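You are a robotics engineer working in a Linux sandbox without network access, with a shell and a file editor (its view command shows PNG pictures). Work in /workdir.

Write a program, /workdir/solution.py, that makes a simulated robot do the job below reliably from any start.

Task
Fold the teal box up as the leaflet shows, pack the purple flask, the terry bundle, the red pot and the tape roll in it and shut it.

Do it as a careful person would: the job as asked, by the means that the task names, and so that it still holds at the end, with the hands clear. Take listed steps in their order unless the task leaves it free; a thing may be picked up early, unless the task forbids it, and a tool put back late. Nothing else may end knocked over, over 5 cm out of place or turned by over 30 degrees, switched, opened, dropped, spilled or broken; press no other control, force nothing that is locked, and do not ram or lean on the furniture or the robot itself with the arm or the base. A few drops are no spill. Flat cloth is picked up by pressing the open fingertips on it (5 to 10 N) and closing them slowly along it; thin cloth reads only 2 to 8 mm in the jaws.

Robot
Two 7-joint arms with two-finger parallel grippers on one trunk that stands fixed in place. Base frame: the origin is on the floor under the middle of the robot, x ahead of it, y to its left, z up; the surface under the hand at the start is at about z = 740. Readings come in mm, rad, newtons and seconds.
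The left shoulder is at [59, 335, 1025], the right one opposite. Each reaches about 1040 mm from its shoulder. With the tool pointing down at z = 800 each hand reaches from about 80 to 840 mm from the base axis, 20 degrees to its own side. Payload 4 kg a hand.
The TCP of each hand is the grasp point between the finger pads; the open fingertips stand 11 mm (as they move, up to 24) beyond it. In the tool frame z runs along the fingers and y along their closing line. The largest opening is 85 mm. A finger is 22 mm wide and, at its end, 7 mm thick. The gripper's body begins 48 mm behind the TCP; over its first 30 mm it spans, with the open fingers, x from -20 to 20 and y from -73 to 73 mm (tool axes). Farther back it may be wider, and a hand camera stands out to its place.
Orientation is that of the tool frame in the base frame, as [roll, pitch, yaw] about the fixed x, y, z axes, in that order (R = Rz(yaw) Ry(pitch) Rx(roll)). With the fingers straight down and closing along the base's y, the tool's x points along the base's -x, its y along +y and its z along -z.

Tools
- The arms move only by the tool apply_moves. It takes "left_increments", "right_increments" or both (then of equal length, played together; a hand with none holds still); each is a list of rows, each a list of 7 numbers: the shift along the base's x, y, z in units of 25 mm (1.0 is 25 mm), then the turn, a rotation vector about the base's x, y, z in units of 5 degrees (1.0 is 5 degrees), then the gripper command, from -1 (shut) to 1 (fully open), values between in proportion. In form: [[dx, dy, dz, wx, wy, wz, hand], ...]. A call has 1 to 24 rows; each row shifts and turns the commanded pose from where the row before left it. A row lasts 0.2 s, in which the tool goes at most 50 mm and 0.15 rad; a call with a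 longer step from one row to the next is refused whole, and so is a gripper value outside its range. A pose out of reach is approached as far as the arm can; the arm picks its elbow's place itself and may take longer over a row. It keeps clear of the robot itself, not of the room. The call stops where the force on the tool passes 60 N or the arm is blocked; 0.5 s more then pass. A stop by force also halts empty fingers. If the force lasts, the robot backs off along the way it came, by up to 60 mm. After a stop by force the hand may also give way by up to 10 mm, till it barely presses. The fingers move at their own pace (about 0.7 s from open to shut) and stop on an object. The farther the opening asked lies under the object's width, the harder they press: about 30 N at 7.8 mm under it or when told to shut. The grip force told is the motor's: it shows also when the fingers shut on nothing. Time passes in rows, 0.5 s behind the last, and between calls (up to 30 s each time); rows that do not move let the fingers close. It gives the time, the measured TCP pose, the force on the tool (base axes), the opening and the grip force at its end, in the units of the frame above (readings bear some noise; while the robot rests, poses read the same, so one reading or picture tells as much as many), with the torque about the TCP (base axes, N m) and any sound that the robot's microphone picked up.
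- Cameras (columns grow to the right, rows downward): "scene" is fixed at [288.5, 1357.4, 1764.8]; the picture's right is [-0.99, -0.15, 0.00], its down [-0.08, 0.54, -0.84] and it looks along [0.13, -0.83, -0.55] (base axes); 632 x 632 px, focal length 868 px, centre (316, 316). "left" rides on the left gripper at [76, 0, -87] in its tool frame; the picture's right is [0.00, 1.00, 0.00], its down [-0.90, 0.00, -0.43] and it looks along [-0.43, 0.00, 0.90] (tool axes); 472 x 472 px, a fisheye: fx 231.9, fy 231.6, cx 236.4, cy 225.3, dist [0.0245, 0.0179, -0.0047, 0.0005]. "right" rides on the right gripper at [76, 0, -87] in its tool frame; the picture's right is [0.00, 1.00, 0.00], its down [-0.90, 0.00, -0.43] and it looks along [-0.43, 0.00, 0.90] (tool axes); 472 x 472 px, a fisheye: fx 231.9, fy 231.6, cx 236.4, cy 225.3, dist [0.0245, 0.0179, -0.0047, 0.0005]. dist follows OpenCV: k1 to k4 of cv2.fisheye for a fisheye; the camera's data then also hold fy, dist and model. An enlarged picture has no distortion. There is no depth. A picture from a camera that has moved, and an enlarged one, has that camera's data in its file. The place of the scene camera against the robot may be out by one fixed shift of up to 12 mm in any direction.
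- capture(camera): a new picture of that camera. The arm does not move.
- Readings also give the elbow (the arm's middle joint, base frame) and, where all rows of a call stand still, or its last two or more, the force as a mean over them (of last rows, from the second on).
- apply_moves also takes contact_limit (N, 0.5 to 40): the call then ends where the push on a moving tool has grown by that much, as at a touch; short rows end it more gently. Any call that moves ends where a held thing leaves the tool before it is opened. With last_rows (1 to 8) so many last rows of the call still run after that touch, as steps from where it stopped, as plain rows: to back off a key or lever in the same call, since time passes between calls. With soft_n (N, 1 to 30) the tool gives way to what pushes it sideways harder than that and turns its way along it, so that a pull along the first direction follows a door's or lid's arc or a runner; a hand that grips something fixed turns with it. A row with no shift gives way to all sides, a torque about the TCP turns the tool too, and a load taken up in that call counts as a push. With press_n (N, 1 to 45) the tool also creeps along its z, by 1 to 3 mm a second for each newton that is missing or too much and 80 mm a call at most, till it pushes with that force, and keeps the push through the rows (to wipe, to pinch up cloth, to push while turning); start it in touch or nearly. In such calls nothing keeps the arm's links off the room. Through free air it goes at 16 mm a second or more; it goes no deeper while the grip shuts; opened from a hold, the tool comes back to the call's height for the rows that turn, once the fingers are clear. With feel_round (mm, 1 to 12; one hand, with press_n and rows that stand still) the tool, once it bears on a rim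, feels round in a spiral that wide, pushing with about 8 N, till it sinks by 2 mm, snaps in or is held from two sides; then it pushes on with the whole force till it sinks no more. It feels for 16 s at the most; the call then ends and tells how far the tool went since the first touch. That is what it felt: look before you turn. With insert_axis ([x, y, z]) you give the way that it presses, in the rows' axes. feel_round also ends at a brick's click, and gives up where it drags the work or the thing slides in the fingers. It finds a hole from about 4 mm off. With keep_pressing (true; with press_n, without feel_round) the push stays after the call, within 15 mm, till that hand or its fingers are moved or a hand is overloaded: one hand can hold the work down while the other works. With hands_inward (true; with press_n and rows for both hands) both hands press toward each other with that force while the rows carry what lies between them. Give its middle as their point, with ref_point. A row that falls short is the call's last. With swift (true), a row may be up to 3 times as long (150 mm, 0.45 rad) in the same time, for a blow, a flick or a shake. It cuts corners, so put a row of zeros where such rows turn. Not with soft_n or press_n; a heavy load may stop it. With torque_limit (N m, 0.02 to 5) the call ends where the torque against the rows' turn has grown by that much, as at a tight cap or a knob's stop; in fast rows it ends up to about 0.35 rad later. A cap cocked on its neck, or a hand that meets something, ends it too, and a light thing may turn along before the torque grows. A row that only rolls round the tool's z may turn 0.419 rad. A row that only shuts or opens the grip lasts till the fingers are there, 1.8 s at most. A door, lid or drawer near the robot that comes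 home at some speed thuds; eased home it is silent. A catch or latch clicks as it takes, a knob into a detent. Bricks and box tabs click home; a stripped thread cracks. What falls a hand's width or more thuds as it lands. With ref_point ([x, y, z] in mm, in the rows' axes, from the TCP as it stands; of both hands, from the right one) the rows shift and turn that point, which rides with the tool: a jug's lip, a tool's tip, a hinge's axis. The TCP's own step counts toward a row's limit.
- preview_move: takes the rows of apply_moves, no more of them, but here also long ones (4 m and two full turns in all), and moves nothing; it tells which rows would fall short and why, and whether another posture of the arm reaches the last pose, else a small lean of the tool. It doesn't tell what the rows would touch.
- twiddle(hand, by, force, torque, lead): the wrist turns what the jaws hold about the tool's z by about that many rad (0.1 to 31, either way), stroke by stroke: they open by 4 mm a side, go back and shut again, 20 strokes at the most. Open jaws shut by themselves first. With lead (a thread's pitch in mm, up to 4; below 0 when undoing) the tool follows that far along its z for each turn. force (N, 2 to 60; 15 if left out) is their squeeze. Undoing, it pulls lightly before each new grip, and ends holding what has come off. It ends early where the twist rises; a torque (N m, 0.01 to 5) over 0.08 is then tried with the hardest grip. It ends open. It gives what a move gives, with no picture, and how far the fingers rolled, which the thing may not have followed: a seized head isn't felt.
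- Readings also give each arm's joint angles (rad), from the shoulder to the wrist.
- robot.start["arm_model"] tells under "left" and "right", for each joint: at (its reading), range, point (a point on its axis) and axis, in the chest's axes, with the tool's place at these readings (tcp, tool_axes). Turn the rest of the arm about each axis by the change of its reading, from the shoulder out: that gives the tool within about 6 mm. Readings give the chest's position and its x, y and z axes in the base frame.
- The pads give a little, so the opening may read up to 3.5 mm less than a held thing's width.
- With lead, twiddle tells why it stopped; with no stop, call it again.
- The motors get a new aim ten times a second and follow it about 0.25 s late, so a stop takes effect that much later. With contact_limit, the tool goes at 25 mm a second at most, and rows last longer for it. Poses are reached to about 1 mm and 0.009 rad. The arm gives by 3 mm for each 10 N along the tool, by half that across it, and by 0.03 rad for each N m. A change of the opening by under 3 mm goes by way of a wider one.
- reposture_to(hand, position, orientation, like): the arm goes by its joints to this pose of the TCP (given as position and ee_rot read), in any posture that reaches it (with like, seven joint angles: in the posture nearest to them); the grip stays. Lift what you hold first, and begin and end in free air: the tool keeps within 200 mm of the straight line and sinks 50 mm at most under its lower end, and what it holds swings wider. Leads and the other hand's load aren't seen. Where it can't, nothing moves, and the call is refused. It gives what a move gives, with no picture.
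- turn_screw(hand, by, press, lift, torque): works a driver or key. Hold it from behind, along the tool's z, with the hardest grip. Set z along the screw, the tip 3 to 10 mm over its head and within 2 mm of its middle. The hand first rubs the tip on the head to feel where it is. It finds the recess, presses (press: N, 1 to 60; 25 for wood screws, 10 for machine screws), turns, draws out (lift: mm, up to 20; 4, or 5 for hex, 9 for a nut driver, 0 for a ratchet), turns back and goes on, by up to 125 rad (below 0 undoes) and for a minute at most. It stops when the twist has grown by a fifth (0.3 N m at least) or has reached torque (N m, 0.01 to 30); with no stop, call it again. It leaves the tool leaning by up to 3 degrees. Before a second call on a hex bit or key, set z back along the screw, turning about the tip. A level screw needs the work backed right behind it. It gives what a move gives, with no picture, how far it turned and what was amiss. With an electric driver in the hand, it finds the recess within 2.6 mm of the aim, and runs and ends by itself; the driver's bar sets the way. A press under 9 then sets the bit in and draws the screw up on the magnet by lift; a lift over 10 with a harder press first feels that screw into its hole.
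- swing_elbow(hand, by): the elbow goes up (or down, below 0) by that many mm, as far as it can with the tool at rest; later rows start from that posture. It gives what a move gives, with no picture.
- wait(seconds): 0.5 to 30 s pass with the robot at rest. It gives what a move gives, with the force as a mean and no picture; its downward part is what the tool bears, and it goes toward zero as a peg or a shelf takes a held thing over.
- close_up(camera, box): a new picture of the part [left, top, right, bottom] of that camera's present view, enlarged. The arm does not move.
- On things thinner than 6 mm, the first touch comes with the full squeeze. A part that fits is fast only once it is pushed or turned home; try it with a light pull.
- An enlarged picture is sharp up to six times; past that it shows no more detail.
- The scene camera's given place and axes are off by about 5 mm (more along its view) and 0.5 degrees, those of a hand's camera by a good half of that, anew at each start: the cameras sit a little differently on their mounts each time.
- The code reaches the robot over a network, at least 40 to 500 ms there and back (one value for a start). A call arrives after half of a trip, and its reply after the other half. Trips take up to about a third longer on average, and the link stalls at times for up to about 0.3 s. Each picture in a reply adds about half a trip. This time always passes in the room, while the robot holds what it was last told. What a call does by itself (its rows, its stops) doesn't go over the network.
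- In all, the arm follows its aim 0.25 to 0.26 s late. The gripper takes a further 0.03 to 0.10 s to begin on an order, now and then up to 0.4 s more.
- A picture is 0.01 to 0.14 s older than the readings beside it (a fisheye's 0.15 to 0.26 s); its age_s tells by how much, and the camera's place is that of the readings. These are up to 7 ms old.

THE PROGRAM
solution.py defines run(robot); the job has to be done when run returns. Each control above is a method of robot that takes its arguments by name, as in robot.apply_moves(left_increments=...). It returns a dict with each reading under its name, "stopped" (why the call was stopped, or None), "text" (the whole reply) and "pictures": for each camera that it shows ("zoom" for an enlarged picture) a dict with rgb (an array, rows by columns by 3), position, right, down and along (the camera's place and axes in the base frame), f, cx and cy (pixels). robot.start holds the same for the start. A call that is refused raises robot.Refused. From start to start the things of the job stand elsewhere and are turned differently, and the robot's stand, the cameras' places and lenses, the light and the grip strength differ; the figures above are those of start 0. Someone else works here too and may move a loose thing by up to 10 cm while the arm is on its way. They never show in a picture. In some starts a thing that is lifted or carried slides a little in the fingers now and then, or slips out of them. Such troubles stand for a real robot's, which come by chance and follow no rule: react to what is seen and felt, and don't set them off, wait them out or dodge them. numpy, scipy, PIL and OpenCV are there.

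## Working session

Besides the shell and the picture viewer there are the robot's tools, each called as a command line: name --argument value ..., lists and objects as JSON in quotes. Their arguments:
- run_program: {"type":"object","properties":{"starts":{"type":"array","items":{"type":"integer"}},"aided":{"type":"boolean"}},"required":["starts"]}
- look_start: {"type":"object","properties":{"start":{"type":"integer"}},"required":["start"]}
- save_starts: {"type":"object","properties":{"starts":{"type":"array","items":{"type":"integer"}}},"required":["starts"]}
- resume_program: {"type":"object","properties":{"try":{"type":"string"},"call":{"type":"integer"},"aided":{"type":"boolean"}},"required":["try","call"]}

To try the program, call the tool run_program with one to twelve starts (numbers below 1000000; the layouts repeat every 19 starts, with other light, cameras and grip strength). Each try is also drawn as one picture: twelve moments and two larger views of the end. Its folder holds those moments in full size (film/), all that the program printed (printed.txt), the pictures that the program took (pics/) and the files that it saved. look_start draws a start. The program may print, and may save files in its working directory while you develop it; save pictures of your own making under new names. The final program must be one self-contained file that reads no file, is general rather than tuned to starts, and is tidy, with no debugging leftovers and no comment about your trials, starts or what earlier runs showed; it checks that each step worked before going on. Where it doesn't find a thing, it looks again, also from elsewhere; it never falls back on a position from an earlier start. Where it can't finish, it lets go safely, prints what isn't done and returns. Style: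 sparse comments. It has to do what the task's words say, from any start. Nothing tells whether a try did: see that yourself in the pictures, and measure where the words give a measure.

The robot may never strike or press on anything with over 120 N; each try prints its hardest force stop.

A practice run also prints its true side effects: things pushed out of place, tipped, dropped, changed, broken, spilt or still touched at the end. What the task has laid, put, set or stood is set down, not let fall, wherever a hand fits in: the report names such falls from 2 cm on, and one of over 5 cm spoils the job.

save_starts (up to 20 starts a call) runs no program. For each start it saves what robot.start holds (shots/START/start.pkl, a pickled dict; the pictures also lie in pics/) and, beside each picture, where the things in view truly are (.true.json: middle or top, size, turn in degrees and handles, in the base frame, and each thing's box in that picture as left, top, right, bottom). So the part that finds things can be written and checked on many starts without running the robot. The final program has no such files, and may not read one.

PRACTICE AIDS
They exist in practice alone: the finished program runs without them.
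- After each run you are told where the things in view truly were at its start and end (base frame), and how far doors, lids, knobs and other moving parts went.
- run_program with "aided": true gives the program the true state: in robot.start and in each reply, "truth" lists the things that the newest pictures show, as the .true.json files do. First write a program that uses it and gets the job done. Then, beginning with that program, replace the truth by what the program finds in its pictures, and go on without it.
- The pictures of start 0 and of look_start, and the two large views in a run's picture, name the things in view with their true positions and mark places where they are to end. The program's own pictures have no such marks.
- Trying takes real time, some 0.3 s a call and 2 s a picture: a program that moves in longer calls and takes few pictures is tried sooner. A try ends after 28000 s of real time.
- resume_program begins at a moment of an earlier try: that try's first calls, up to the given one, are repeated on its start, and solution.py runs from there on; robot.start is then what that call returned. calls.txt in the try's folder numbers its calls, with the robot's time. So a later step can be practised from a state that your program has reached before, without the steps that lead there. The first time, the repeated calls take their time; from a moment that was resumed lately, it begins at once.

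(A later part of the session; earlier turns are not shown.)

```bash
cd /workdir && cat src/f_job.py
```

```text
# ---------------------------------------------------------------- the job

SLOTS = {'purple flask': (-34, 16, 90), 'terry bundle': (34, -39, 90),
         'red pot': (-24, -56, 90), 'tape roll': (27, 40, 90)}
CARRY = 72.
OVER_FRONT = pose(0, 110, 140, 90)
FRONT_RAISED = dict(front=48, top=38, inner=12)
FRONT_SPRUNG = [dict(front=51, top=30, inner=69), dict(front=51, top=52, inner=60)]
FRONT_LATCHED = dict(front=90, top=86, inner=94)
FRONT_SHAPES = [*(dict(front=front, top=0, inner=0) for front in range(0, 33, 8)),
                FRONT_RAISED, *FRONT_SPRUNG, FRONT_LATCHED]
LID_SHUT = dict(back=88, lid=91, flap=87)
LID_SHAPES = [*(dict(back=back, lid=lid) for back in range(15, 76, 15) for lid in range(0, 61, 15)),
              *(dict(back=88, lid=lid, flap=flap) for lid, flap in ((55, 60), (65, 60), (72, 45), (75, 85), (82, 85))),
              LID_SHUT]


def any_angle(name, most=120):
    return [{name: angle} for angle in np.linspace(0, most, int(most // 6) + 1)]


def front_edge(wall, roll, reach=48.):
    """(v, z) of a point on the inner wall, with the front wall and its roll at these angles."""
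    return (89, 1.5) + 51.3 * ray(wall) + 6.7 * ray(wall + roll / 2) + reach * ray(wall + roll)


def astride(v, z, w, lean=0):
    """The left hand astride the front wall, placed by the face of its inner finger."""
    return aside(pose(48, v, z, 0, (8, lean), w), -w / 2)


def behind_lid(back, lid, reach, lean, w, force=0.):
    """The right hand against the lid's outer face, `reach` from its hinge."""
    inward = ray(back + lid + 90) * (-1, 1)
    point = ((89, 1.5) + 51 * ray(back) + reach * ray(back + lid)) * (-1, 1) - 1.5 * inward
    return aside(pose(0, *point, 0, (0, -lean), w, (0, *(force * inward))), w / 2 + 5)


class Job:
    def __init__(self, robot):
        self.robot, self.arms = robot, Arms(robot)
        self.cameras = {hand: Camera(robot.start['pictures'][hand]) for hand in HANDS}
        self.place, self.room, self.carrying = None, None, None
        self.folds, self.things, self.holding = {}, {}, {}
        self.packed, self.upset = [], []

    # -- looking

    def look(self, *hands):
        self.arms.wait(.5)
        for hand in HANDS:
            if self.arms.where(hand)[2] > 60 and np.linalg.norm(self.arms.force(hand)) < 2.5:
                self.arms.resync(hand)
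        return [View(self.cameras[hand], self.robot.capture(camera=hand)['pictures'][hand], self.arms.opening(hand))
                for hand in hands]

    def likeliest(self, views, place, shapes):
        return max(shapes, key=lambda shape: agreement(views, place, self.folds | shape))

    def fit(self, views, place, shapes):
        shape = self.likeliest(views, place, shapes)
        folds = {**self.folds, **shape}
        loose = [name for name in (*SIDES, *PINCHES, 'back', 'lid') if name in folds]
        if folds.get('front', 90) < 80:
            loose += ['front', 'top', 'inner'] if folds['top'] else ['front']
        place, folds, spread, count = fit_box(views, place, folds, loose)
        frames = panel_frames(place, folds)
        inside = np.concatenate([view.votes[view.paint(view.faces(frames)[1], .5) > 0] for view in views])
        if count < 30 or (spread > (2.5, 1.2, .6)).any() or (inside < -.9).sum() > .04 * (inside > .9).sum():
            return False
        self.place = place
        self.folds.update({name: folds[name] for name in shape})
        return True

    def locate(self, *hands, shapes=({},)):
        """Find the box afresh, and which of these sets of folds it shows."""
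        views = self.look(*hands)
        if not self.fit(views, self.place, shapes):
            views += self.look(*(hand for hand in HANDS if hand not in hands))
            if not any(self.fit(views, search_box(views, self.folds, self.place, span), shapes)
                       for span in ((20, 20, 8), (100, 100, 30))):
                raise Trouble('the box is not in plain view')
        return views

    def confirm(self, hand, shapes=({},)):
        """Look at the box while the other hand holds it."""
        before = self.place
        view = self.locate(hand, shapes=shapes)[0]
        if (abs(self.place - before) > (9, 9, 4)).any():
            raise Trouble('the box has moved')
        return view

    def review(self, shapes=({},)):
        """Take the hands off and look at everything."""
        self.stand_by(left=None, right=None)
        self.note_things(self.locate('left', 'right', shapes=shapes))

    def note_things(self, views):
        spots = {name: Sighting(views, name).flat() for name in THINGS}
        seen = {name: spot for name, spot in spots.items() if spot is not None}
        self.things.update(seen)
        return seen

    def survey(self, attempt):
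        x = 440 + 35 * attempt
        self.arms.repose('right', x, -160 - 20 * attempt, 270)
        self.arms.repose('left', x, 230, 260)
        views = self.look(*HANDS)
        self.place = search_box(views, {}, (500, -140, -10), (130, 160, 40))
        x, y = np.clip(self.place[:2], (380, -300), (500, 50))
        self.arms.move(ORIGIN, left=pose(x - 20, y + 200, 190, 0), right=pose(x - 20, y - 170, 190, 0))
        views += self.look(*HANDS)
        errors = [camera.error for camera in self.cameras.values()]
        self.place, _, _, count = fit_box(views, self.place, {}, errors=errors)
        start = self.robot.start
        wide = views + [View(self.cameras[hand], start['pictures'][hand], start[hand + '_opening']) for hand in HANDS]
        edge, leaflet = find_table_edge(wide, self.place[0] - 60), find_leaflet(wide, self.place[0] + 60)
        if count < 300 or edge is None or leaflet is None:
            raise Trouble("the blank, the table's edge or the leaflet is not in plain view")
        self.room = Room(edge, leaflet, self.arms.shoulder)
        self.note_things(views)

    # -- small moves

    def move(self, **options):
        return self.arms.move(self.place, **options)

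    def bearable(self, hand, push):
        """The push, cut down to what the arm's give allows."""
        return push * min(1, 26 / np.linalg.norm(self.arms.give(hand) @ spin(Z, self.place[2]) @ push))

    def hold(self, hand, spot, bias=(0, 0), force=36.):
        """Press the card to the table with shut fingers."""
        if self.holding.get(hand) is spot:
            return
        self.move(**{hand: [raised(spot, 110), raised(spot, 75)]})
        if self.move(**{hand: raised(spot, spot[2] + 8)}, touch=12):
            raise Trouble('something is in the way of the holding fingers')
        self.holding[hand] = spot
        self.move(**{hand: [spot, np.r_[spot[:7], self.bearable(hand, force * np.r_[bias, -1])]]}, step=5, still=2)
        if self.arms.force(hand)[2] < 10:
            raise Trouble('the holding fingers do not press on the card')

    def release(self, hand, w):
        here = self.arms.where(hand)
        here[6] = w
        self.arms.move(ORIGIN, still=2, **{hand: here})

    def withdraw(self, *hands, z=130):
        """Take the hands straight up."""
        if 'left' in hands and self.holding.get('left') is TRAY_GRIP:
            self.release('left', 32)
        here = {hand: self.arms.where(hand) for hand in hands}
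        pressing = [hand for hand in hands if self.holding.pop(hand, None) is not None]
        if pressing:
            ways = {hand: [here[hand], raised(here[hand], here[hand][2] + 14)] for hand in pressing}
            self.arms.move(ORIGIN, step=14, **ways)
        low = {hand: raised(p, z) for hand, p in here.items() if p[2] < z - 25}
        if low:
            self.arms.move(ORIGIN, **low)

    def stand_by(self, **rolls):
        """Take the named hands to their own ends of the box, and roll them there."""
        x, y, yaw = self.place
        spots = {'left': (min(x, 470), max(y + 230, 40), 160),
                 'right': (np.clip(x, 440, 520), *((y - 400, 240) if self.folds.get('back') else (y - 290, 170)))}
        ways = {}
        self.withdraw(*rolls)
        for hand, az in rolls.items():
            old = self.arms.aim[hand][3]
            ways[hand] = [pose(*spots[hand], old), pose(*spots[hand], old if az is None else az + yaw)]
        self.arms.move(ORIGIN, **ways)

    def slide_flat(self, places):
        """Slide the blank under a finger at each of its ends; it lags them a little."""
        ways = {}
        for hand, point in (('left', (0, 0 if self.folds.get('top') else 175, 0)), ('right', (40, -292, 0))):
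            track = carry(places, point)[:, 0, :2]
            home = self.arms.shoulder[hand][:2] - track
            distance = np.linalg.norm(home, axis=1).max()
            lean = home[len(home) // 2] / distance * np.clip((distance - 620) / 5, 0, 35)
            az = np.clip(self.arms.aim[hand][3], *((-180, 90) if hand == 'left' else (-90, 180)))
            pull = (track[-1] - track[-2]) / (np.linalg.norm(track[-1] - track[-2]) + .1)
            ways[hand] = [pose(*xy, 4, az, lean, push=(*(3.5 * pull * (i > 0)), -10)) for i, xy in enumerate(track)]
        for z in (130, 10):
            self.arms.move(ORIGIN, **{hand: raised(way[0], z) for hand, way in ways.items()})
        self.holding = {hand: way[0] for hand, way in ways.items()}
        self.arms.move(ORIGIN, step=10, still=1, **{hand: way[:1] * 2 + way for hand, way in ways.items()})
        self.withdraw(*HANDS)

    def slide_tray(self, places):
        """Slide the box through these places by its front wall."""
        self.stand_by(left=TRAY_GRIP[3], right=None)
        self.pinch_front(TRAY_GRIP)
        u, v, z, az = TRAY_GRIP[:4]
        way = [pose(*to_base(place, (u, v, 0))[:2], z, az + place[2]) for place in places]
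        self.arms.move(ORIGIN, left=way, step=12, still=1)
        self.release('left', 32)

    def drag(self, goal):
        self.withdraw(*HANDS)
        if self.folds.get('front', 0) > 80:
            self.slide_tray(np.linspace(self.place, goal, 9))
        else:
            self.slide_flat(np.linspace(self.place, goal + .17 * (goal - self.place), 9))
        self.place = goal
        self.stand_by(left=None)
        self.note_things(self.locate('right', 'left'))

    def make_room(self, step):
        """Slide the box to where the hands can do this step, and put aside what lies in the way."""
        for _ in range(6):
            here = self.place[None]
            loose = {name: spot for name, spot in self.things.items() if name not in self.packed}
            gaps = {name: crowding(step, here, name, spot)[0] for name, spot in loose.items()}
            free = min(gaps.values(), default=9) > 3
            if free and -26 < self.place[2] < 19 and self.room.margin(step, here, self.folds)[0] >= 0:
                return
            goal = self.room.best_place(step, self.place, self.folds, loose)
            way = np.linspace(self.place, goal, 6)
            for name, spot in loose.items():
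                gap = crowding(step, way, name, spot)
                if gap[-1] < 8 or gap.min() < min(gaps[name], 0) - 4:
                    self.put_aside(name, *self.size_up(name))
            if (abs(goal - self.place) > (5, 8, 2)).any():
                self.drag(goal)
            elif free:
                return
        raise Trouble('there is no room to work in')

    # -- folding

    def lift_edge(self, hand, crease, force, top=32):
        """Press on the cut edge and take it up by friction, so that the crease keeps a bend. Tells whether it held."""
        finger, width = crease.finger, crease.width
        self.move(**{hand: finger(width + 6, 4)})
        way = [finger(width + 6, 0, 0, -3), finger(width, 0, 1, -3), finger(width, 0, force, -4)]
        self.move(**{hand: way}, step=3, still=2)
        force += np.clip(force - self.arms.force(hand, self.place)[:2] @ crease.out, -5, 5)
        way = []
        for angle in range(0, top + 1, 4):
            c, s = ray(angle)
            bend = min(angle / 15, 1) * 220 / width
            reach, z = width * c + 1.5 * s, 1.5 + width * s - 1.5 * c
            way.append(finger(reach, z, force * c + bend * s, bend * c - force * s))
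        self.move(**{hand: way}, step=4, still=2)
        held = np.linalg.norm(self.arms.force(hand)) > 2.5
        way = [finger(width * .9, width * .45), finger(width + 6, width * .35), finger(width + 6, 1.5)]
        self.move(**{hand: way}, step=8)
        return held

    def push_over(self, crease, overfold):
        """Take the panel well past upright and keep it there a while, as it springs back."""
        finger, width = crease.finger, crease.width

        def behind(angle):
            c, s = ray(angle)
            if angle <= 90:
                return finger(width * c + 1.5 * s, max(width * s - 7.5, 1), np.interp(angle, (10, 35, 70), (13, 9, 5)))
            return finger((width - 9) * c + 1.5 * s, 1.5 + (width - 9) * s - 1.5 * c, 220 / width * s, 220 / width * c)

        self.move(right=[finger(width, 1), behind(10)], step=5)
        self.move(right=[behind(angle) for angle in np.linspace(15, overfold, 27)], still=2)
        self.arms.wait(12)
        self.move(right=[*map(behind, np.linspace(overfold, 95, 7)), finger(26, width - 9), finger(26, 120)])

    def side_stands(self, name):
        self.stand_by(left=None)
        self.move(right=SIDES[name].finger(-120, 130))
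        self.note_things(self.locate('right', 'left', shapes=any_angle(name)))
        return self.folds[name] >= 78

    def fold_side(self, name, attempt):
        side = SIDES[name]
        if attempt and self.side_stands(name):
            return
        self.make_room(name)
        self.stand_by(left=side.holder[3], right=side.az)
        self.move(left=raised(side.holder, 130), right=side.finger(side.width, 130))
        self.hold('left', side.holder, .25 * side.out)
        self.confirm('right')
        self.move(right=[side.finger(side.width + 6, z) for z in (70, 4)])
        force = min(16, .65 * self.arms.force('left')[2]) + attempt
        flat = self.folds.get(name, 0) < 9
        if flat and not any(self.lift_edge('right', side, force + more) for more in (0, -2, 2.5)):
            raise Trouble('the fingers slid off the edge')
        self.push_over(side, 148 + 3 * attempt)
        if not self.side_stands(name):
            raise Trouble(f'it stands at only {self.folds[name]:.0f} degrees')

    def fold_ear(self, hand, su, sv):
        """Sweep the ear in with the opening fingers, then pinch it back against its side."""
        def inner(u, v, z, w):
            return pose(su * (u + w / 2), sv * v, z, 90 * sv, (0, 8 * sv), w)

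        self.move(**{hand: [inner(125, 141, 100, 10), inner(125, 141, 11, 10)]})
        sweep = ((99, 141, 11, 20), (76, 136, 11, 30), (76, 136, 11, 30), (60, 120, 11, 46),
                 (50, 102, 11, 54), (44, 90, 11, 54), (44, 75, 16, 54), (48, 62, 21, 50))
        self.move(**{hand: [inner(*p) for p in sweep]}, step=7)
        self.move(**{hand: [inner(86.5 - w, 62, 25, w) for w in (36, 30, 24, 18, 13)]}, still=3)
        self.move(**{hand: [inner(62, 62, 25, 25), inner(52, 62, 25, 35)]
< truncated lines 302-490 >
...mpt and self.inspect_open_lid(name, stays) >= least:
            return
        start = self.folds['back'], self.folds.get(name, 0)
        self.near_lid(pinching(name, *start), 50, 45)
        self.pinch_lid(pinching(name, *start))
        way = np.linspace(start, np.add(folded, (0, 2 * attempt)), 28)
        self.carry_lid([pinching(name, *angles) for angles in way], still=1)
        self.arms.wait(12)
        self.move(right=[pinching(name, *angles) for angles in np.linspace(folded, (start[0], stays), 10)])
        self.let_lid_go()
        if self.inspect_open_lid(name, stays) < least:
            raise Trouble(f'it stands at only {self.folds[name]:.0f} degrees')

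    # -- packing

    def floor_at(self, spot):
        return 3. * (abs(from_base(self.place, (*spot[:2], 0))[:2]) < 84).all()

    def obstacles(self, name):
        """Points on the standing card and round the tops of the other things."""
        points = [card_points(self.place, self.folds)]
        for other, spot in self.things.items():
            if other != name:
                corners = np.vstack(THINGS[other][3])
                outline = along(cv2.convexHull(np.float32(corners[:, :2]))[:, 0], 6)
                points.append(to_base(spot, np.insert(outline, 2, corners[:, 2].max(), axis=1)))
        points = np.vstack(points)
        return points[points[:, 2] > TABLE + 12]

    def best_grip(self, name, spot, lift=0., pitch=0.):
        """The left hand's pose on a thing, in the thing's frame, with most room round it; and that room."""
        length, width = THINGS[name][:2]
        obstacles = from_base(spot, self.obstacles(name))
        if length > width or abs(pitch) > 20:
            rolls = np.arange(-360, 361, 180) - np.round(spot[2] / 180) * 180
        else:
            rolls = np.arange(-270, 180, 15) + self.place[2] - spot[2]
        rolls = [az for az in rolls if ROLL_RANGE[0] <= az + spot[2] <= ROLL_RANGE[1]]
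        options = []
        for az, tilt, cant, slack in product(rolls, (0, -10, 10, -20, 20), (0, -8, 8), (24, 12, 8)):
            z = max(lift, self.floor_at(spot)) + 4 + .19 * abs(tilt) + .5 * abs(cant)
            grip = pose(0, 0, z, az, tilt * ray(az) + cant * ray(az + 90), width + slack)
            gap = min(hand_gap(grip, obstacles), 12)
            margin = self.room.pose_margin('left', np.array([spot]), grip)[0]
            awkward = .25 * abs(tilt) + .8 * abs(cant) + .01 * abs(az + spot[2] + 150) - .4 * slack
            options.append((3 * min(margin, 5) + gap + 2 * min(gap, 0) - awkward, grip, gap))
        return max(options, key=lambda option: option[0])[1:]

    def spot_thing(self, name):
        """Look for a thing from where the left hand is, then from several places over the table."""
        x, y = self.things.get(name, (480, 200))[:2]
        for station in (None, (min(x, 620), y, 190, -180), (*self.place[:2], 200, -180), (450, 230, 260, -180),
                        (520, 200, 230, -90), (430, 400, 260, -180), (430, -100, 280, -180)):
            if station:
                self.withdraw('left')
                self.arms.move(ORIGIN, left=pose(*station))
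            if name in self.note_things(self.look('left')):
                return self.things[name].copy()
        raise Trouble(f'the {name} is nowhere to be seen')

    def size_up(self, name):
        """Look at a thing from three sides. Returns its spot, its lift off the table and its pitch."""
        self.stand_by(right=None)
        self.withdraw('left')
        for _ in range(4):
            x, y = self.things[name][:2]
            views = []
            for az in (90, -60, -180):
                self.arms.move(ORIGIN, left=pose(min(x, 600), y, 140, az, w=85))
                views += self.look('left')
            self.note_things(views)
            lie = Sighting(views, name).anyhow()
            if lie is None:
                self.spot_thing(name)
                continue
            self.things[name] = lie[:3]
            if np.hypot(lie[0] - x, lie[1] - y) < 60:
                return lie[:3], lie[3], lie[4]
        raise Trouble(f'the {name} is not in plain view')

    def nudge(self, name, spot, lift):
        """Draw a thing away from what hems it in, under the shut fingertips."""
        obstacles = self.obstacles(name)[:, :2]
        goal = max((spot[:2] + 18 * ray(a) for a in range(0, 360, 20)),
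                   key=lambda goal: np.linalg.norm(obstacles - goal, axis=1).min())
        top = pose(*spot[:2], lift, self.place[2] - 180)
        self.arms.move(ORIGIN, left=[raised(top, 140), raised(top, lift + 70)])
        self.arms.move(ORIGIN, left=top, touch=3)
        self.arms.move(ORIGIN, left=np.r_[goal, self.arms.where('left')[2:]], step=1.2, press=4)
        self.arms.resync('left')
        self.review()

    def bear(self, name, spot, way, **options):
        touched = self.arms.move(spot, left=way, **options)
        if self.arms.opening('left') < self.arms.aim['left'][6] + 2.5:
            self.carrying = None
            self.things[name][:2] = self.arms.where('left')[:2]
            raise Trouble(f'the {name} has slipped out of the fingers')
        return touched

    def aim_at(self, name):
        """Bring the left hand over a thing that lies flat on the table. Returns its spot and the grip."""
        length, width = THINGS[name][:2]
        self.withdraw('left')
        spot = self.things[name] if name in self.things else self.spot_thing(name)
        for _ in range(4):
            grip = self.best_grip(name, spot)[0]
            self.arms.move(spot, left=[raised(grip, 120), raised(grip, 75)])
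            old, spot = spot, self.spot_thing(name)
            symmetry = 1e-3 if length == width else 180 if name == 'terry bundle' else 360
            spot[2] += np.round((old[2] - spot[2]) / symmetry) * symmetry
            if np.hypot(*(spot - old)[:2]) < 15 and abs(spot[2] - old[2]) < 20 and self.arms.where('left')[2] < 90:
                return spot, grip
        raise Trouble(f'the {name} keeps moving')

    def lift(self, name, spot, grip):
        width = THINGS[name][1]
        if name not in self.upset:
            self.upset.append(name)
        self.arms.move(spot, left=raised(grip, grip[2] + 55))
        if self.arms.move(spot, left=grip, touch=8):
            raise Trouble(f'the fingers met something beside the {name}')
        grip[6] = width - 18
        self.arms.move(spot, left=grip, still=3)
        if self.arms.opening('left') < grip[6] + 2.5:
            raise Trouble(f'the {name} is not between the fingers')
        self.carrying = name, grip, spot
        self.bear(name, spot, raised(grip, grip[2] + CARRY), step=16)

    def set_down(self, name, grip, spot, force=4):
        z = 4 + .19 * np.hypot(*grip[4:6]) + self.floor_at(spot)
        self.bear(name, spot, raised(grip, grip[2] + CARRY), step=20)
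        self.bear(name, spot, raised(grip, z + 52), step=16)
        self.bear(name, spot, raised(grip, z - 8), touch=force)
        if self.arms.where('left')[2] > z + 16:
            self.bear(name, spot, raised(grip, grip[2] + CARRY), step=16)
            raise Trouble(f'something is in the way of the {name}')
        self.let_go()
        self.things[name] = np.array(spot, float)
        self.upset.remove(name)

    def let_go(self):
        self.release('left', self.arms.opening('left') + 9)
        self.carrying = None
        self.arms.move(ORIGIN, left=raised(self.arms.where('left'), 110), step=16)

    def put_aside(self, name, spot, lift, pitch):
        """Take a thing, however it lies, and lay it flat on a free part of the table."""
        grip, gap = self.best_grip(name, spot, lift, pitch)
        for _ in range(2):
            if gap < 0:
                self.nudge(name, spot, lift)
                spot, lift, pitch = self.size_up(name)
                grip, gap = self.best_grip(name, spot, lift, pitch)
        self.arms.move(spot, left=raised(grip, 140))
        self.lift(name, spot, grip)
        leaning = abs(pitch) > 20
        if leaning:
            # The hand takes out some of the pitch; the table turns the thing the rest of the way in the fingers.
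            grip[4] = np.clip(grip[4] - pitch, -25, 25)
        spots = np.array(list(product(np.arange(self.room.edge + 90, 640, 15), np.arange(200., 341, 14), spot[2:])))
        gaps = [np.hypot(*(spots - place).T[:2]) for other, place in self.things.items() if other != name]
        merit = np.min(gaps + [np.full(len(spots), 125.)], axis=0) - .05 * np.hypot(*(spots[:, :2] - (450, 270)).T)
        merit += 3 * np.minimum(self.room.pose_margin('left', spots, grip), 15)
        self.carrying = name, grip, spots[merit.argmax()]
        self.set_down(*self.carrying, force=20 if leaning else 4)

    def check_packed(self):
        self.withdraw('left')
        self.move(left=pose(0, 30, 150, np.clip(self.arms.where('left', self.place)[3], -180, 90), w=70))
        views = self.locate('left')
        self.note_things(views)
        for name in list(self.packed):
            slot = to_base(self.place, (*SLOTS[name][:2], 0))
            spot = Sighting(views, name).flat(3, slot)
            if spot is None or np.hypot(*(spot - slot)[:2]) > 11:
                self.packed.remove(name)
                self.upset.append(name)
        if self.upset:
            raise Trouble(f'the {self.upset[0]} is not in its place')

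    def put_in(self, name):
        self.stand_by(right=None)
        spot, grip = self.aim_at(name)
        self.lift(name, spot, grip)
        u, v, yaw = SLOTS[name]
        if name == 'purple flask':
            az = (yaw + grip[3] + 180) % 360 - 180
        else:
            az = 90 if grip[4:6] @ ray(grip[3]) * v < 0 else -90
        self.set_down(name, grip, (*to_base(self.place, (u, v, 0))[:2], self.place[2] + az - grip[3]))
        self.packed.append(name)
        self.check_packed()

    def pack(self, names, attempt):
        if attempt:
            self.review()
        for name in list(self.upset):
            spot, lift, pitch = self.size_up(name)
            if lift > 9 or abs(pitch) > 20 or crowding('lid', self.place[None], name, spot)[0] < 3:
                self.put_aside(name, spot, lift, pitch)
            else:
                self.upset.remove(name)
        self.make_room('lid')
        if attempt:
            self.check_packed()
        for name in names:
            if name not in self.packed:
                self.put_in(name)

    # -- shutting

    def swing_lid_over(self):
        """Push the lid up and over from behind, the open fingers keeping its wings folded."""
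        under = np.clip(self.folds['back'] + self.folds['lid'] - 8, 8, 24)
        self.move(right=[pose(0, -350, 240, 0, (0, -45))] + [behind_lid(under, 0, r, 55, 0) for r in (215, 150)])
        self.move(right=[behind_lid(a, np.interp(a, (50, 90), (0, 10)), 150, np.interp(a, (30, 90), (55, 40)), 0)
                         for a in range(25, 91, 5)])
        way = [behind_lid(90, a, np.interp(a, (10, 40), (150, 70)), 45, np.interp(a, (10, 40), (0, 78)), 2)
               for a in range(15, 46, 5)]
        self.move(right=way + [behind_lid(90, 45, 70, 48, 78, 3), behind_lid(90, 52, 70, 44, 78, 3)], still=1)

    def tuck_flap(self):
        """Guide the flap in behind the front wall as the lid comes down, and press the lid home."""
        def face(v, z, lean=0):
            return pose(0, v + 11, z, -90, (0, lean))

        self.move(left=[opened(LOW_TRAY_GRIP, 26, back) for back in (0, 0, 45)]
                  + [CLEAR_OF_FLAP, pose(-40, 170, 90, -90, (0, 15)), pose(0, 160, 72, -90, (0, 10))])
        way = [behind_lid(90, a, 70, np.interp(a, (45, 72), (48, 33)), 78, 3) for a in (55, 60, 65, 70, 72)]
        self.move(right=way, still=1)
        self.move(left=[face(115, 64), face(90, 60), face(75, 59)], step=6, still=1)
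        self.move(right=[behind_lid(90, a, 70, 31, 78, 7) for a in (75, 78, 81)],
                  left=[face(v, 58) for v in (76, 78, 80)], still=2)
        self.move(left=[face(100, 62), face(100, 110), face(40, 110, 10), face(40, 85, 10)])
        self.move(left=face(45, 52, 10), right=behind_lid(90, 88, 70, 29, 78, 3), step=4, still=2)
        here = self.arms.where('right', self.place)
        self.move(right=[here + np.r_[0, v, z, [0] * 7] for v, z in ((-10, 15), (-50, 100))])
        self.move(left=[face(45, 70, 10), face(100, 150, 10)], step=8)
        self.folds.update(LID_SHUT)

    def shut(self, attempt):
        self.stand_by(left=-180, right=0)
        if not self.inspect_lid():
            if self.folds['back'] + self.folds['lid'] < 115:
                self.make_room('lid')
            self.pinch_front(LOW_TRAY_GRIP)
            self.swing_lid_over()
            self.tuck_flap()
        self.stand_by(right=None)
        # Each grip on the front wall has eased its inner half up a little.
        self.hold('left', WALL_TOP, force=32)
        self.arms.wait(12)
        self.withdraw('left')
        if not self.inspect_lid():
            raise Trouble('it has sprung open')

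    def inspect_lid(self):
        """Tells whether the lid is shut."""
        self.move(left=[pose(-40, 200, 170, -180), pose(-70, 110, 170, -180)])
        self.locate('left', 'right', shapes=LID_SHAPES)
        return self.folds['back'] + self.folds['lid'] > 174

    def steps(self):
        yield 'look round', self.survey, ()
        for su, which in ((-1, 'near'), (1, 'far')):
            yield f'fold the {which} side', self.fold_side, (('side', su),)
        yield 'fold the back ears', self.fold_ears, (-1,)
        yield 'fold the front ears', self.fold_ears, (1,)
        yield 'fold the front wall', self.fold_front, ()
        yield 'raise the back wall', self.raise_back, ()
        for su, which in ((-1, 'near'), (1, 'far')):
            yield f'fold the {which} wing', self.fold_in_air, (('wing', su),)
        yield 'fold the flap', self.fold_in_air, ('flap',)
        for count, name in enumerate(SLOTS, 1):
            yield f'pack the {name}', self.pack, (list(SLOTS)[:count],)
        yield 'shut the lid', self.shut, ()

    def back_off(self):
        """Set down what is carried, let go of the card and take the hands up."""
        if self.carrying:
            with suppress(Trouble):
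                self.set_down(*self.carrying)
        if self.carrying:
            with suppress(Trouble):
                self.arms.move(ORIGIN, left=raised(self.arms.where('left'), 0), touch=4)
            self.let_go()
        for hand in sorted(HANDS, key=self.holding.__contains__):
            if self.arms.opening(hand) > 1.5:
                self.release(hand, np.clip(self.arms.opening(hand) + 14, 44, 85))
            if hand in self.arms.stuck:
                with suppress(Trouble):
                    self.withdraw(hand, z=200)
                self.arms.repose(hand, 440, self.arms.shoulder[hand][1], 270)
            self.withdraw(hand)
        self.look()
```

```bash
cd /workdir && sed -n 300,492p src/f_job.py; cat src/g_run.py
```

```text
        self.move(**{hand: [inner(86.5 - w, 62, 25, w) for w in (36, 30, 24, 18, 13)]}, still=3)
        self.move(**{hand: [inner(62, 62, 25, 25), inner(52, 62, 25, 35)]
                     + [inner(44, v, z, 52) for v, z in ((62, 25), (80, 25), (105, 25), (105, 100))]}, step=12)

    def fold_ears(self, sv, attempt):
        hand, other, spot = ('left', 'right', BACK_HOLD) if sv > 0 else ('right', 'left', FRONT_HOLD)
        if attempt:
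            self.review()
        self.make_room('front ears' if sv > 0 else 'back ears')
        self.stand_by(**{hand: 90 * sv, other: spot[3]})
        self.hold(other, spot, force=25)
        for su in (-1, 1):
            for tried in range(3):
                self.move(**{hand: pose(45 * su, 125 * sv, 120, 90 * sv, (0, 8 * sv), 30)})
                self.folds['ear', su, sv] = ear_angle(self.confirm(hand), self.place, self.folds, su, sv)
                if self.folds['ear', su, sv] > 76:
                    break
                if tried == 2:
                    raise Trouble('an ear does not stay folded')
                self.fold_ear(hand, su, sv)
                self.folds['ear', su, sv] = 88.

    def inspect_front(self):
        self.withdraw('left')
        self.move(left=OVER_FRONT)
        self.confirm('left', FRONT_SHAPES)

    def raise_front(self):
        def face(v, z):
            return pose(0, v + 11, z, 90)

        for force in (10, 12.5, 8.5, 11):
            if self.folds['front'] < 5:
                self.move(left=face(201, 70))
                self.lift_edge('left', FRONT, force, 44)
                self.inspect_front()
        if self.folds['front'] < 5:
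            raise Trouble('the fingers slid off the edge')
        self.move(left=[face(206, 100), face(206, 3)])
        self.move(left=[face(188, 1.5)] + [face(*(front_edge(a, min(a, 20)) - (np.interp(a, (20, 60), (6, 1)), 13)))
                                           for a in range(8, 69, 4)] + [face(105, 85)], step=7, still=1)
        arc = [(75, 20), (85, 20)] + [(90, roll) for roll in range(22, 105, 8)]
        self.move(left=[face(*(front_edge(a, roll, 38) + 2 * ray(a + roll - 90) - (3, 0))) for a, roll in arc]
                  + [face(50, 48)], step=8, still=12)
        way = [face(*p) for p in ((55, 70), (75, 82), (100, 85), (135, 80), (160, 80), (160, 130))]
        self.move(left=way + [OVER_FRONT], step=12)
        self.folds.update(self.likeliest(self.look('left'), self.place, FRONT_SHAPES[:-1]))
        if not self.folds['top']:
            raise Trouble('it did not come up')

    def roll_front(self):
        self.move(left=[astride(165, 130, 40, 12), astride(165, 70, 40, 12)])
        over = [(v, z, w, 12) for v, z, w in ((130, 72, 50), (100, 76, 60), (70, 76, 66), (56, 66, 70), (52, 54, 70))]
        if self.folds['inner'] > 40:
            # Once rolled, the inner wall springs back only to level; the outer finger must then bring the wall up.
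            over = [(130, 72, 44, 28), (100, 68, 44, 28), (85, 62, 44, 28), (60, 58, 40, 28), (53, 50, 48, 16)]
        self.folds.update(FRONT_SPRUNG[0])
        self.move(left=[astride(*p) for p in over], step=8)
        self.move(left=[astride(*p) for p in ((50, 42, 60, 8), (51, 31, 52, 4), (54, 23, 42, 2), (60, 16, 32))], step=5)

    def squeeze_front(self):
        """Rising as they shut, the fingers draw the tabs up off the floor and bring them over their slots."""
        for _ in range(3):
            self.move(left=[astride(64, 13, 27), astride(68, 13, 23)], still=1)
            rise = [astride(86, z, 0) for z in range(20, 31, 2)]
            self.move(left=[astride(72, 15, 19), astride(76, 18, 15), *rise], still=1)
            if self.arms.opening('left') < 7.5:
                raise Trouble('the inner wall has not gone in')
            if self.arms.opening('left') < 12:
                self.move(left=self.arms.where('left', self.place), still=1)
                return
        raise Trouble('the inner wall is stuck')

    def press_tabs(self, force):
        """Press on the wall's top and ease the grip, so that the tabs drop into their slots."""
        aside_wall = pose(-55, 5, 110, -90, (-12, -10))
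        self.withdraw('right', z=100)
        self.move(right=[aside_wall, raised(TAB_PRESS, 100)])
        self.hold('right', TAB_PRESS, force=force)
        for w in (5, 9, 14):
            if not self.arms.clicks:
                self.release('left', w)
        self.withdraw('right', z=90)
        self.move(right=aside_wall)

    def latch_front(self):
        if self.folds['front'] < 80:
            self.roll_front()
        else:
            self.move(left=[astride(64, 130, 40), astride(64, 60, 40), astride(64, 16, 32)], step=12)
        for force in (32, 38, 44):
            self.hold('right', FRONT.holder)
            self.squeeze_front()
            if not self.arms.clicks:
                self.press_tabs(force)
            if self.arms.clicks:
                return

    def fold_front(self, attempt):
        if attempt:
            self.review(FRONT_SHAPES)
        if not self.arms.clicks:
            if self.folds.get('front', 0) < 80:
                self.make_room('front wall')
            self.stand_by(left=90, right=FRONT.holder[3])
            self.hold('right', FRONT.holder)
            if not self.folds.get('top'):
                self.inspect_front()
            if not self.folds['top']:
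                self.raise_front()
            try:
                self.latch_front()
            finally:
                # A wall that springs back would wedge itself between half-open fingers.
                self.release('left', 40 if self.arms.clicks else 82)
        self.review([*FRONT_SPRUNG, FRONT_LATCHED])
        if self.folds['front'] < 80:
            self.arms.clicks = 0
            raise Trouble('the tabs did not stay in their slots')

    def pinch_front(self, grip):
        clear = opened(grip, 32, 70)
        self.move(left=[raised(clear, 140), clear])
        touched = self.move(left=opened(grip, 32), touch=12)
        if touched and np.linalg.norm(self.arms.where('left', self.place)[:3] - grip[:3]) > 5:
            raise Trouble('the fingers met something beside the front wall')
        self.move(left=grip, still=3)
        if not 6 < self.arms.opening('left') < 14:
            raise Trouble('the front wall is not between the fingers')

    def take_tray(self, step, attempt):
        """Hold the box by its front wall, where this step has room, and see how its lid stands."""
        if attempt:
            panels = any_angle(step, 96)[::2] if step in PINCHES else [{}]
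            self.review([back | panel for back, panel in product(any_angle('back', 48), panels)])
        self.make_room(step)
        if self.holding.get('left') is not TRAY_GRIP:
            self.stand_by(left=TRAY_GRIP[3], right=None)
            self.pinch_front(TRAY_GRIP)
            self.holding['left'] = TRAY_GRIP
        self.inspect_open_lid('back', 48)

    def inspect_open_lid(self, name, most):
        self.move(right=pose(-50, -330, 250, 60, (0, -15), 50))
        self.confirm('right', any_angle(name, most))
        return self.folds[name]

    def near_lid(self, grip, w, back):
        clear = opened(grip, w, back)
        self.move(right=[raised(clear, clear[2] + 60), clear])

    def pinch_lid(self, grip):
        self.move(right=opened(grip, self.arms.aim['right'][6]), step=15)
        self.carry_lid([grip], still=3)

    def carry_lid(self, way, **options):
        self.move(right=way, **options)
        if self.arms.opening('right') < 1.5:
            raise Trouble('the card is not between the fingers')

    def let_lid_go(self):
        here = opened(self.arms.where('right', self.place), 50)
        clear = opened(here, 50, 60)
        self.move(right=[here] * 3 + [clear, raised(clear, clear[2] + 60)])

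    def raise_back(self, attempt):
        """Tip the box to lift its lid off the table, take the flap and carry it up."""
        self.take_tray('back wall', attempt)
        tip = max(TIP - self.folds['back'], 0)
        back = self.folds['back'] - SAG * tip / TIP
        grip = tipped(pinching('flap', back), tip)
        self.near_lid(grip, 70, 60)
        self.move(left=[tipped(TRAY_GRIP, a) for a in np.linspace(0, tip, 10)], still=2)
        try:
            self.pinch_lid(grip)
        except Trouble:
            self.move(left=[tipped(TRAY_GRIP, a) for a in np.linspace(tip, 0, 10)], right=opened(grip, 70, 60))
            raise
        way = np.linspace((tip, back), (0, 35), 10)
        self.carry_lid([tipped(pinching('flap', b), a) for a, b in way], left=[tipped(TRAY_GRIP, a) for a, _ in way])
        self.carry_lid([pinching('flap', a) for a in range(40, 91, 5)], still=20)
        self.move(right=[pinching('flap', a) for a in range(85, 34, -5)])
        self.let_lid_go()
        if self.inspect_open_lid('back', 48) < 22:
            raise Trouble('it sank back')

    def fold_in_air(self, name, attempt):
        folded, least = PINCHES[name].folded, PINCHES[name].least
        stays = .68 * (folded[1] - 20)
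        self.take_tray(name, attempt)
        if attempt and self.inspect_open_lid(name, stays) >= least:
            return
        start = self.folds['back'], self.folds.get(name, 0)


def persevere(job, title, step, args):
    for attempt in (0, 1, 2, 3, 4, 4, 4, 4):
        try:
            step(*args, attempt)
            return True
        except Trouble as trouble:
            print(f'Trouble with "{title}": {trouble}')
        for _ in range(2):
            try:
                job.back_off()
                break
            except Trouble as trouble:
                print(f'Trouble in backing off: {trouble}')
    return False


def run(robot):
    job = Job(robot)
    steps = list(job.steps())
    for done, step in enumerate(steps):
        if not persevere(job, *step):
            if job.room:
                with suppress(Trouble):
                    job.stand_by(left=None, right=None)
            print('Not done:', ', '.join(title for title, _, _ in steps[done:]))
            return
    print('The box is folded, packed and shut.')
```

```bash
cd /workdir && cat runs/070_start315/printed.txt | tail -40; grep -n "" runs/070_start315/dev.txt | tail -60; cat lg.py rq.py strip.py
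```

```text
  TROUBLE far side INJ <genexpr>:1046 lift_edge:999 @ 56
  TROUBLE front ears INJ fold_ear:1060 @ 135
  TROUBLE front wall INJ latch_front:1153 squeeze_front:1124 @ 195
  TROUBLE raise the back wall INJ carry_lid:1217 @ 246
  TROUBLE raise the back wall the front wall is not between the fingers @ 260 [1228, 1199, 1189]
  TROUBLE raise the back wall the front wall is not between the fingers @ 270 [1228, 1199, 1189]
  TROUBLE raise the back wall the front wall is not between the fingers @ 280 [1228, 1199, 1189]
  TROUBLE raise the back wall the front wall is not between the fingers @ 290 [1228, 1199, 1189]
end 292 571.9
1:   drag [-71 -89 15] got [-69 -84 13] at [472 -173 -5]
2:   @45 est s-=86 e--=-10 e-+=-10 s-=86
3:   hold 36 grip 16
4:  TROUBLE far side INJ <genexpr>:1046 lift_edge:999 @ 56
5:   @65 est s+=7 s+=7
6:   @89 est s+=86 e+-=-12 e++=-12 s+=87
7:   @103 e--=86 s-=84
8:   @113 e+-=86 s+=84
9:   @123 ERR[0.8 1.6 -0.0] tilt0
10:   @130 e-+=87 ERR[-0.2 1.7 -0.2] tilt0
11:   @133 ERR[0.2 1.8 -0.0] tilt0
12:  TROUBLE front ears INJ fold_ear:1060 @ 135
13:   @144 e++=68
14:   @153 s+=73 ERR[-0.3 1.5 -0.2] tilt0
15:   @156 ERR[-0.3 1.8 -0.1] tilt0
16:   @163 e++=87 s+=85
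17:   @172 est front=1
18:   hold 32 grip 10 [-1 10 4] [1 3 1] [1 4 2]
19:   @182 est front=14 front=11 ERR[1.1 2.1 -0.1] tilt0
20:  TROUBLE front wall INJ latch_front:1153 squeeze_front:1124 @ 195
21:   @204 est front=52 front=51 inner=28 top=53
22:   heard click, click call 222
23:   @231 est front=90 front=89 inner=93 e++=90 e-+=90 top=86
24:   @239 est back=0 s+=89 s-=89
25:  TROUBLE raise the back wall INJ carry_lid:1217 @ 246
26:   @256 est back=48 ERR[-12.5 -120.3 0.0] tilt0
27:  TROUBLE raise the back wall the front wall is not between the fingers @ 260 [1228, 1199, 1189]
28:   @266 est back=48 ERR[-11.9 -120.3 0.0] tilt0
29:  TROUBLE raise the back wall the front wall is not between the fingers @ 270 [1228, 1199, 1189]
30:   @276 est back=48 ERR[-12.4 -120.6 0.0] tilt0
31:  TROUBLE raise the back wall the front wall is not between the fingers @ 280 [1228, 1199, 1189]
32:   @286 est back=48 ERR[-12.1 -120.4 0.0] tilt0
33:  TROUBLE raise the back wall the front wall is not between the fingers @ 290 [1228, 1199, 1189]
34:end 292 571.9
import pickle,sys,glob,numpy as np
d=glob.glob(f'runs/{sys.argv[1]}*')[0]; L=pickle.load(open(d+'/log.pkl','rb'))['log']
f=lambda v:'['+' '.join(f'{x:.1f}' for x in v)+']'
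for l in L:
    if int(sys.argv[2])<=l['n']<=int(sys.argv[3]):
        r=l['r']
        if l['call']=='capture': print(l['n'],'capture',l['cam']); continue
        print(l['n'],r['t'],*[f"{h[0]}{f(np.array(r[h+'_position'])-[0,0,740])} F{f(r[h+'_ft_force'])} w{r[h+'_opening']} g{r[h+'_grasp_force']}" for h in ('left','right')],r['stopped'] or '',*[k+str(r[k]) for k in r if 'reach' in k or 'heard' in k])
import pickle,sys,glob
P=pickle.load(open(glob.glob(f'runs/{sys.argv[1]}*')[0]+'/log.pkl','rb')); h=sys.argv[4] if len(sys.argv)>4 else 'right'
for l in P['log']:
    if l['call']=='apply_moves' and int(sys.argv[2])<=l['n']<=int(sys.argv[3]):
        r=l['r']; print(l['n'],[round(x) for x in r[h+'_position']],[round(x,2) for x in r[h+'_joint angles']],[round(x) for x in r[h+'_elbow']],*[v for k,v in r.items() if 'reach' in k])
import sys,glob,json,numpy as np
from PIL import Image, ImageDraw
d=glob.glob(f'runs/{sys.argv[1]}*')[0]; P=sorted(glob.glob(d+'/pics/*_left.png'))[int(sys.argv[2]):int(sys.argv[3]) or None]
W=Image.new('RGB',(1200,300*((len(P)+3)//4)))
for i,p in enumerate(P):
    im=Image.open(p).resize((300,300)); ImageDraw.Draw(im).text((4,4),p.split('/')[-1],fill='yellow'); W.paste(im,(300*(i%4),300*(i//4)))
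W.save(sys.argv[4] if len(sys.argv)>4 else '/tmp/strip.png')
```

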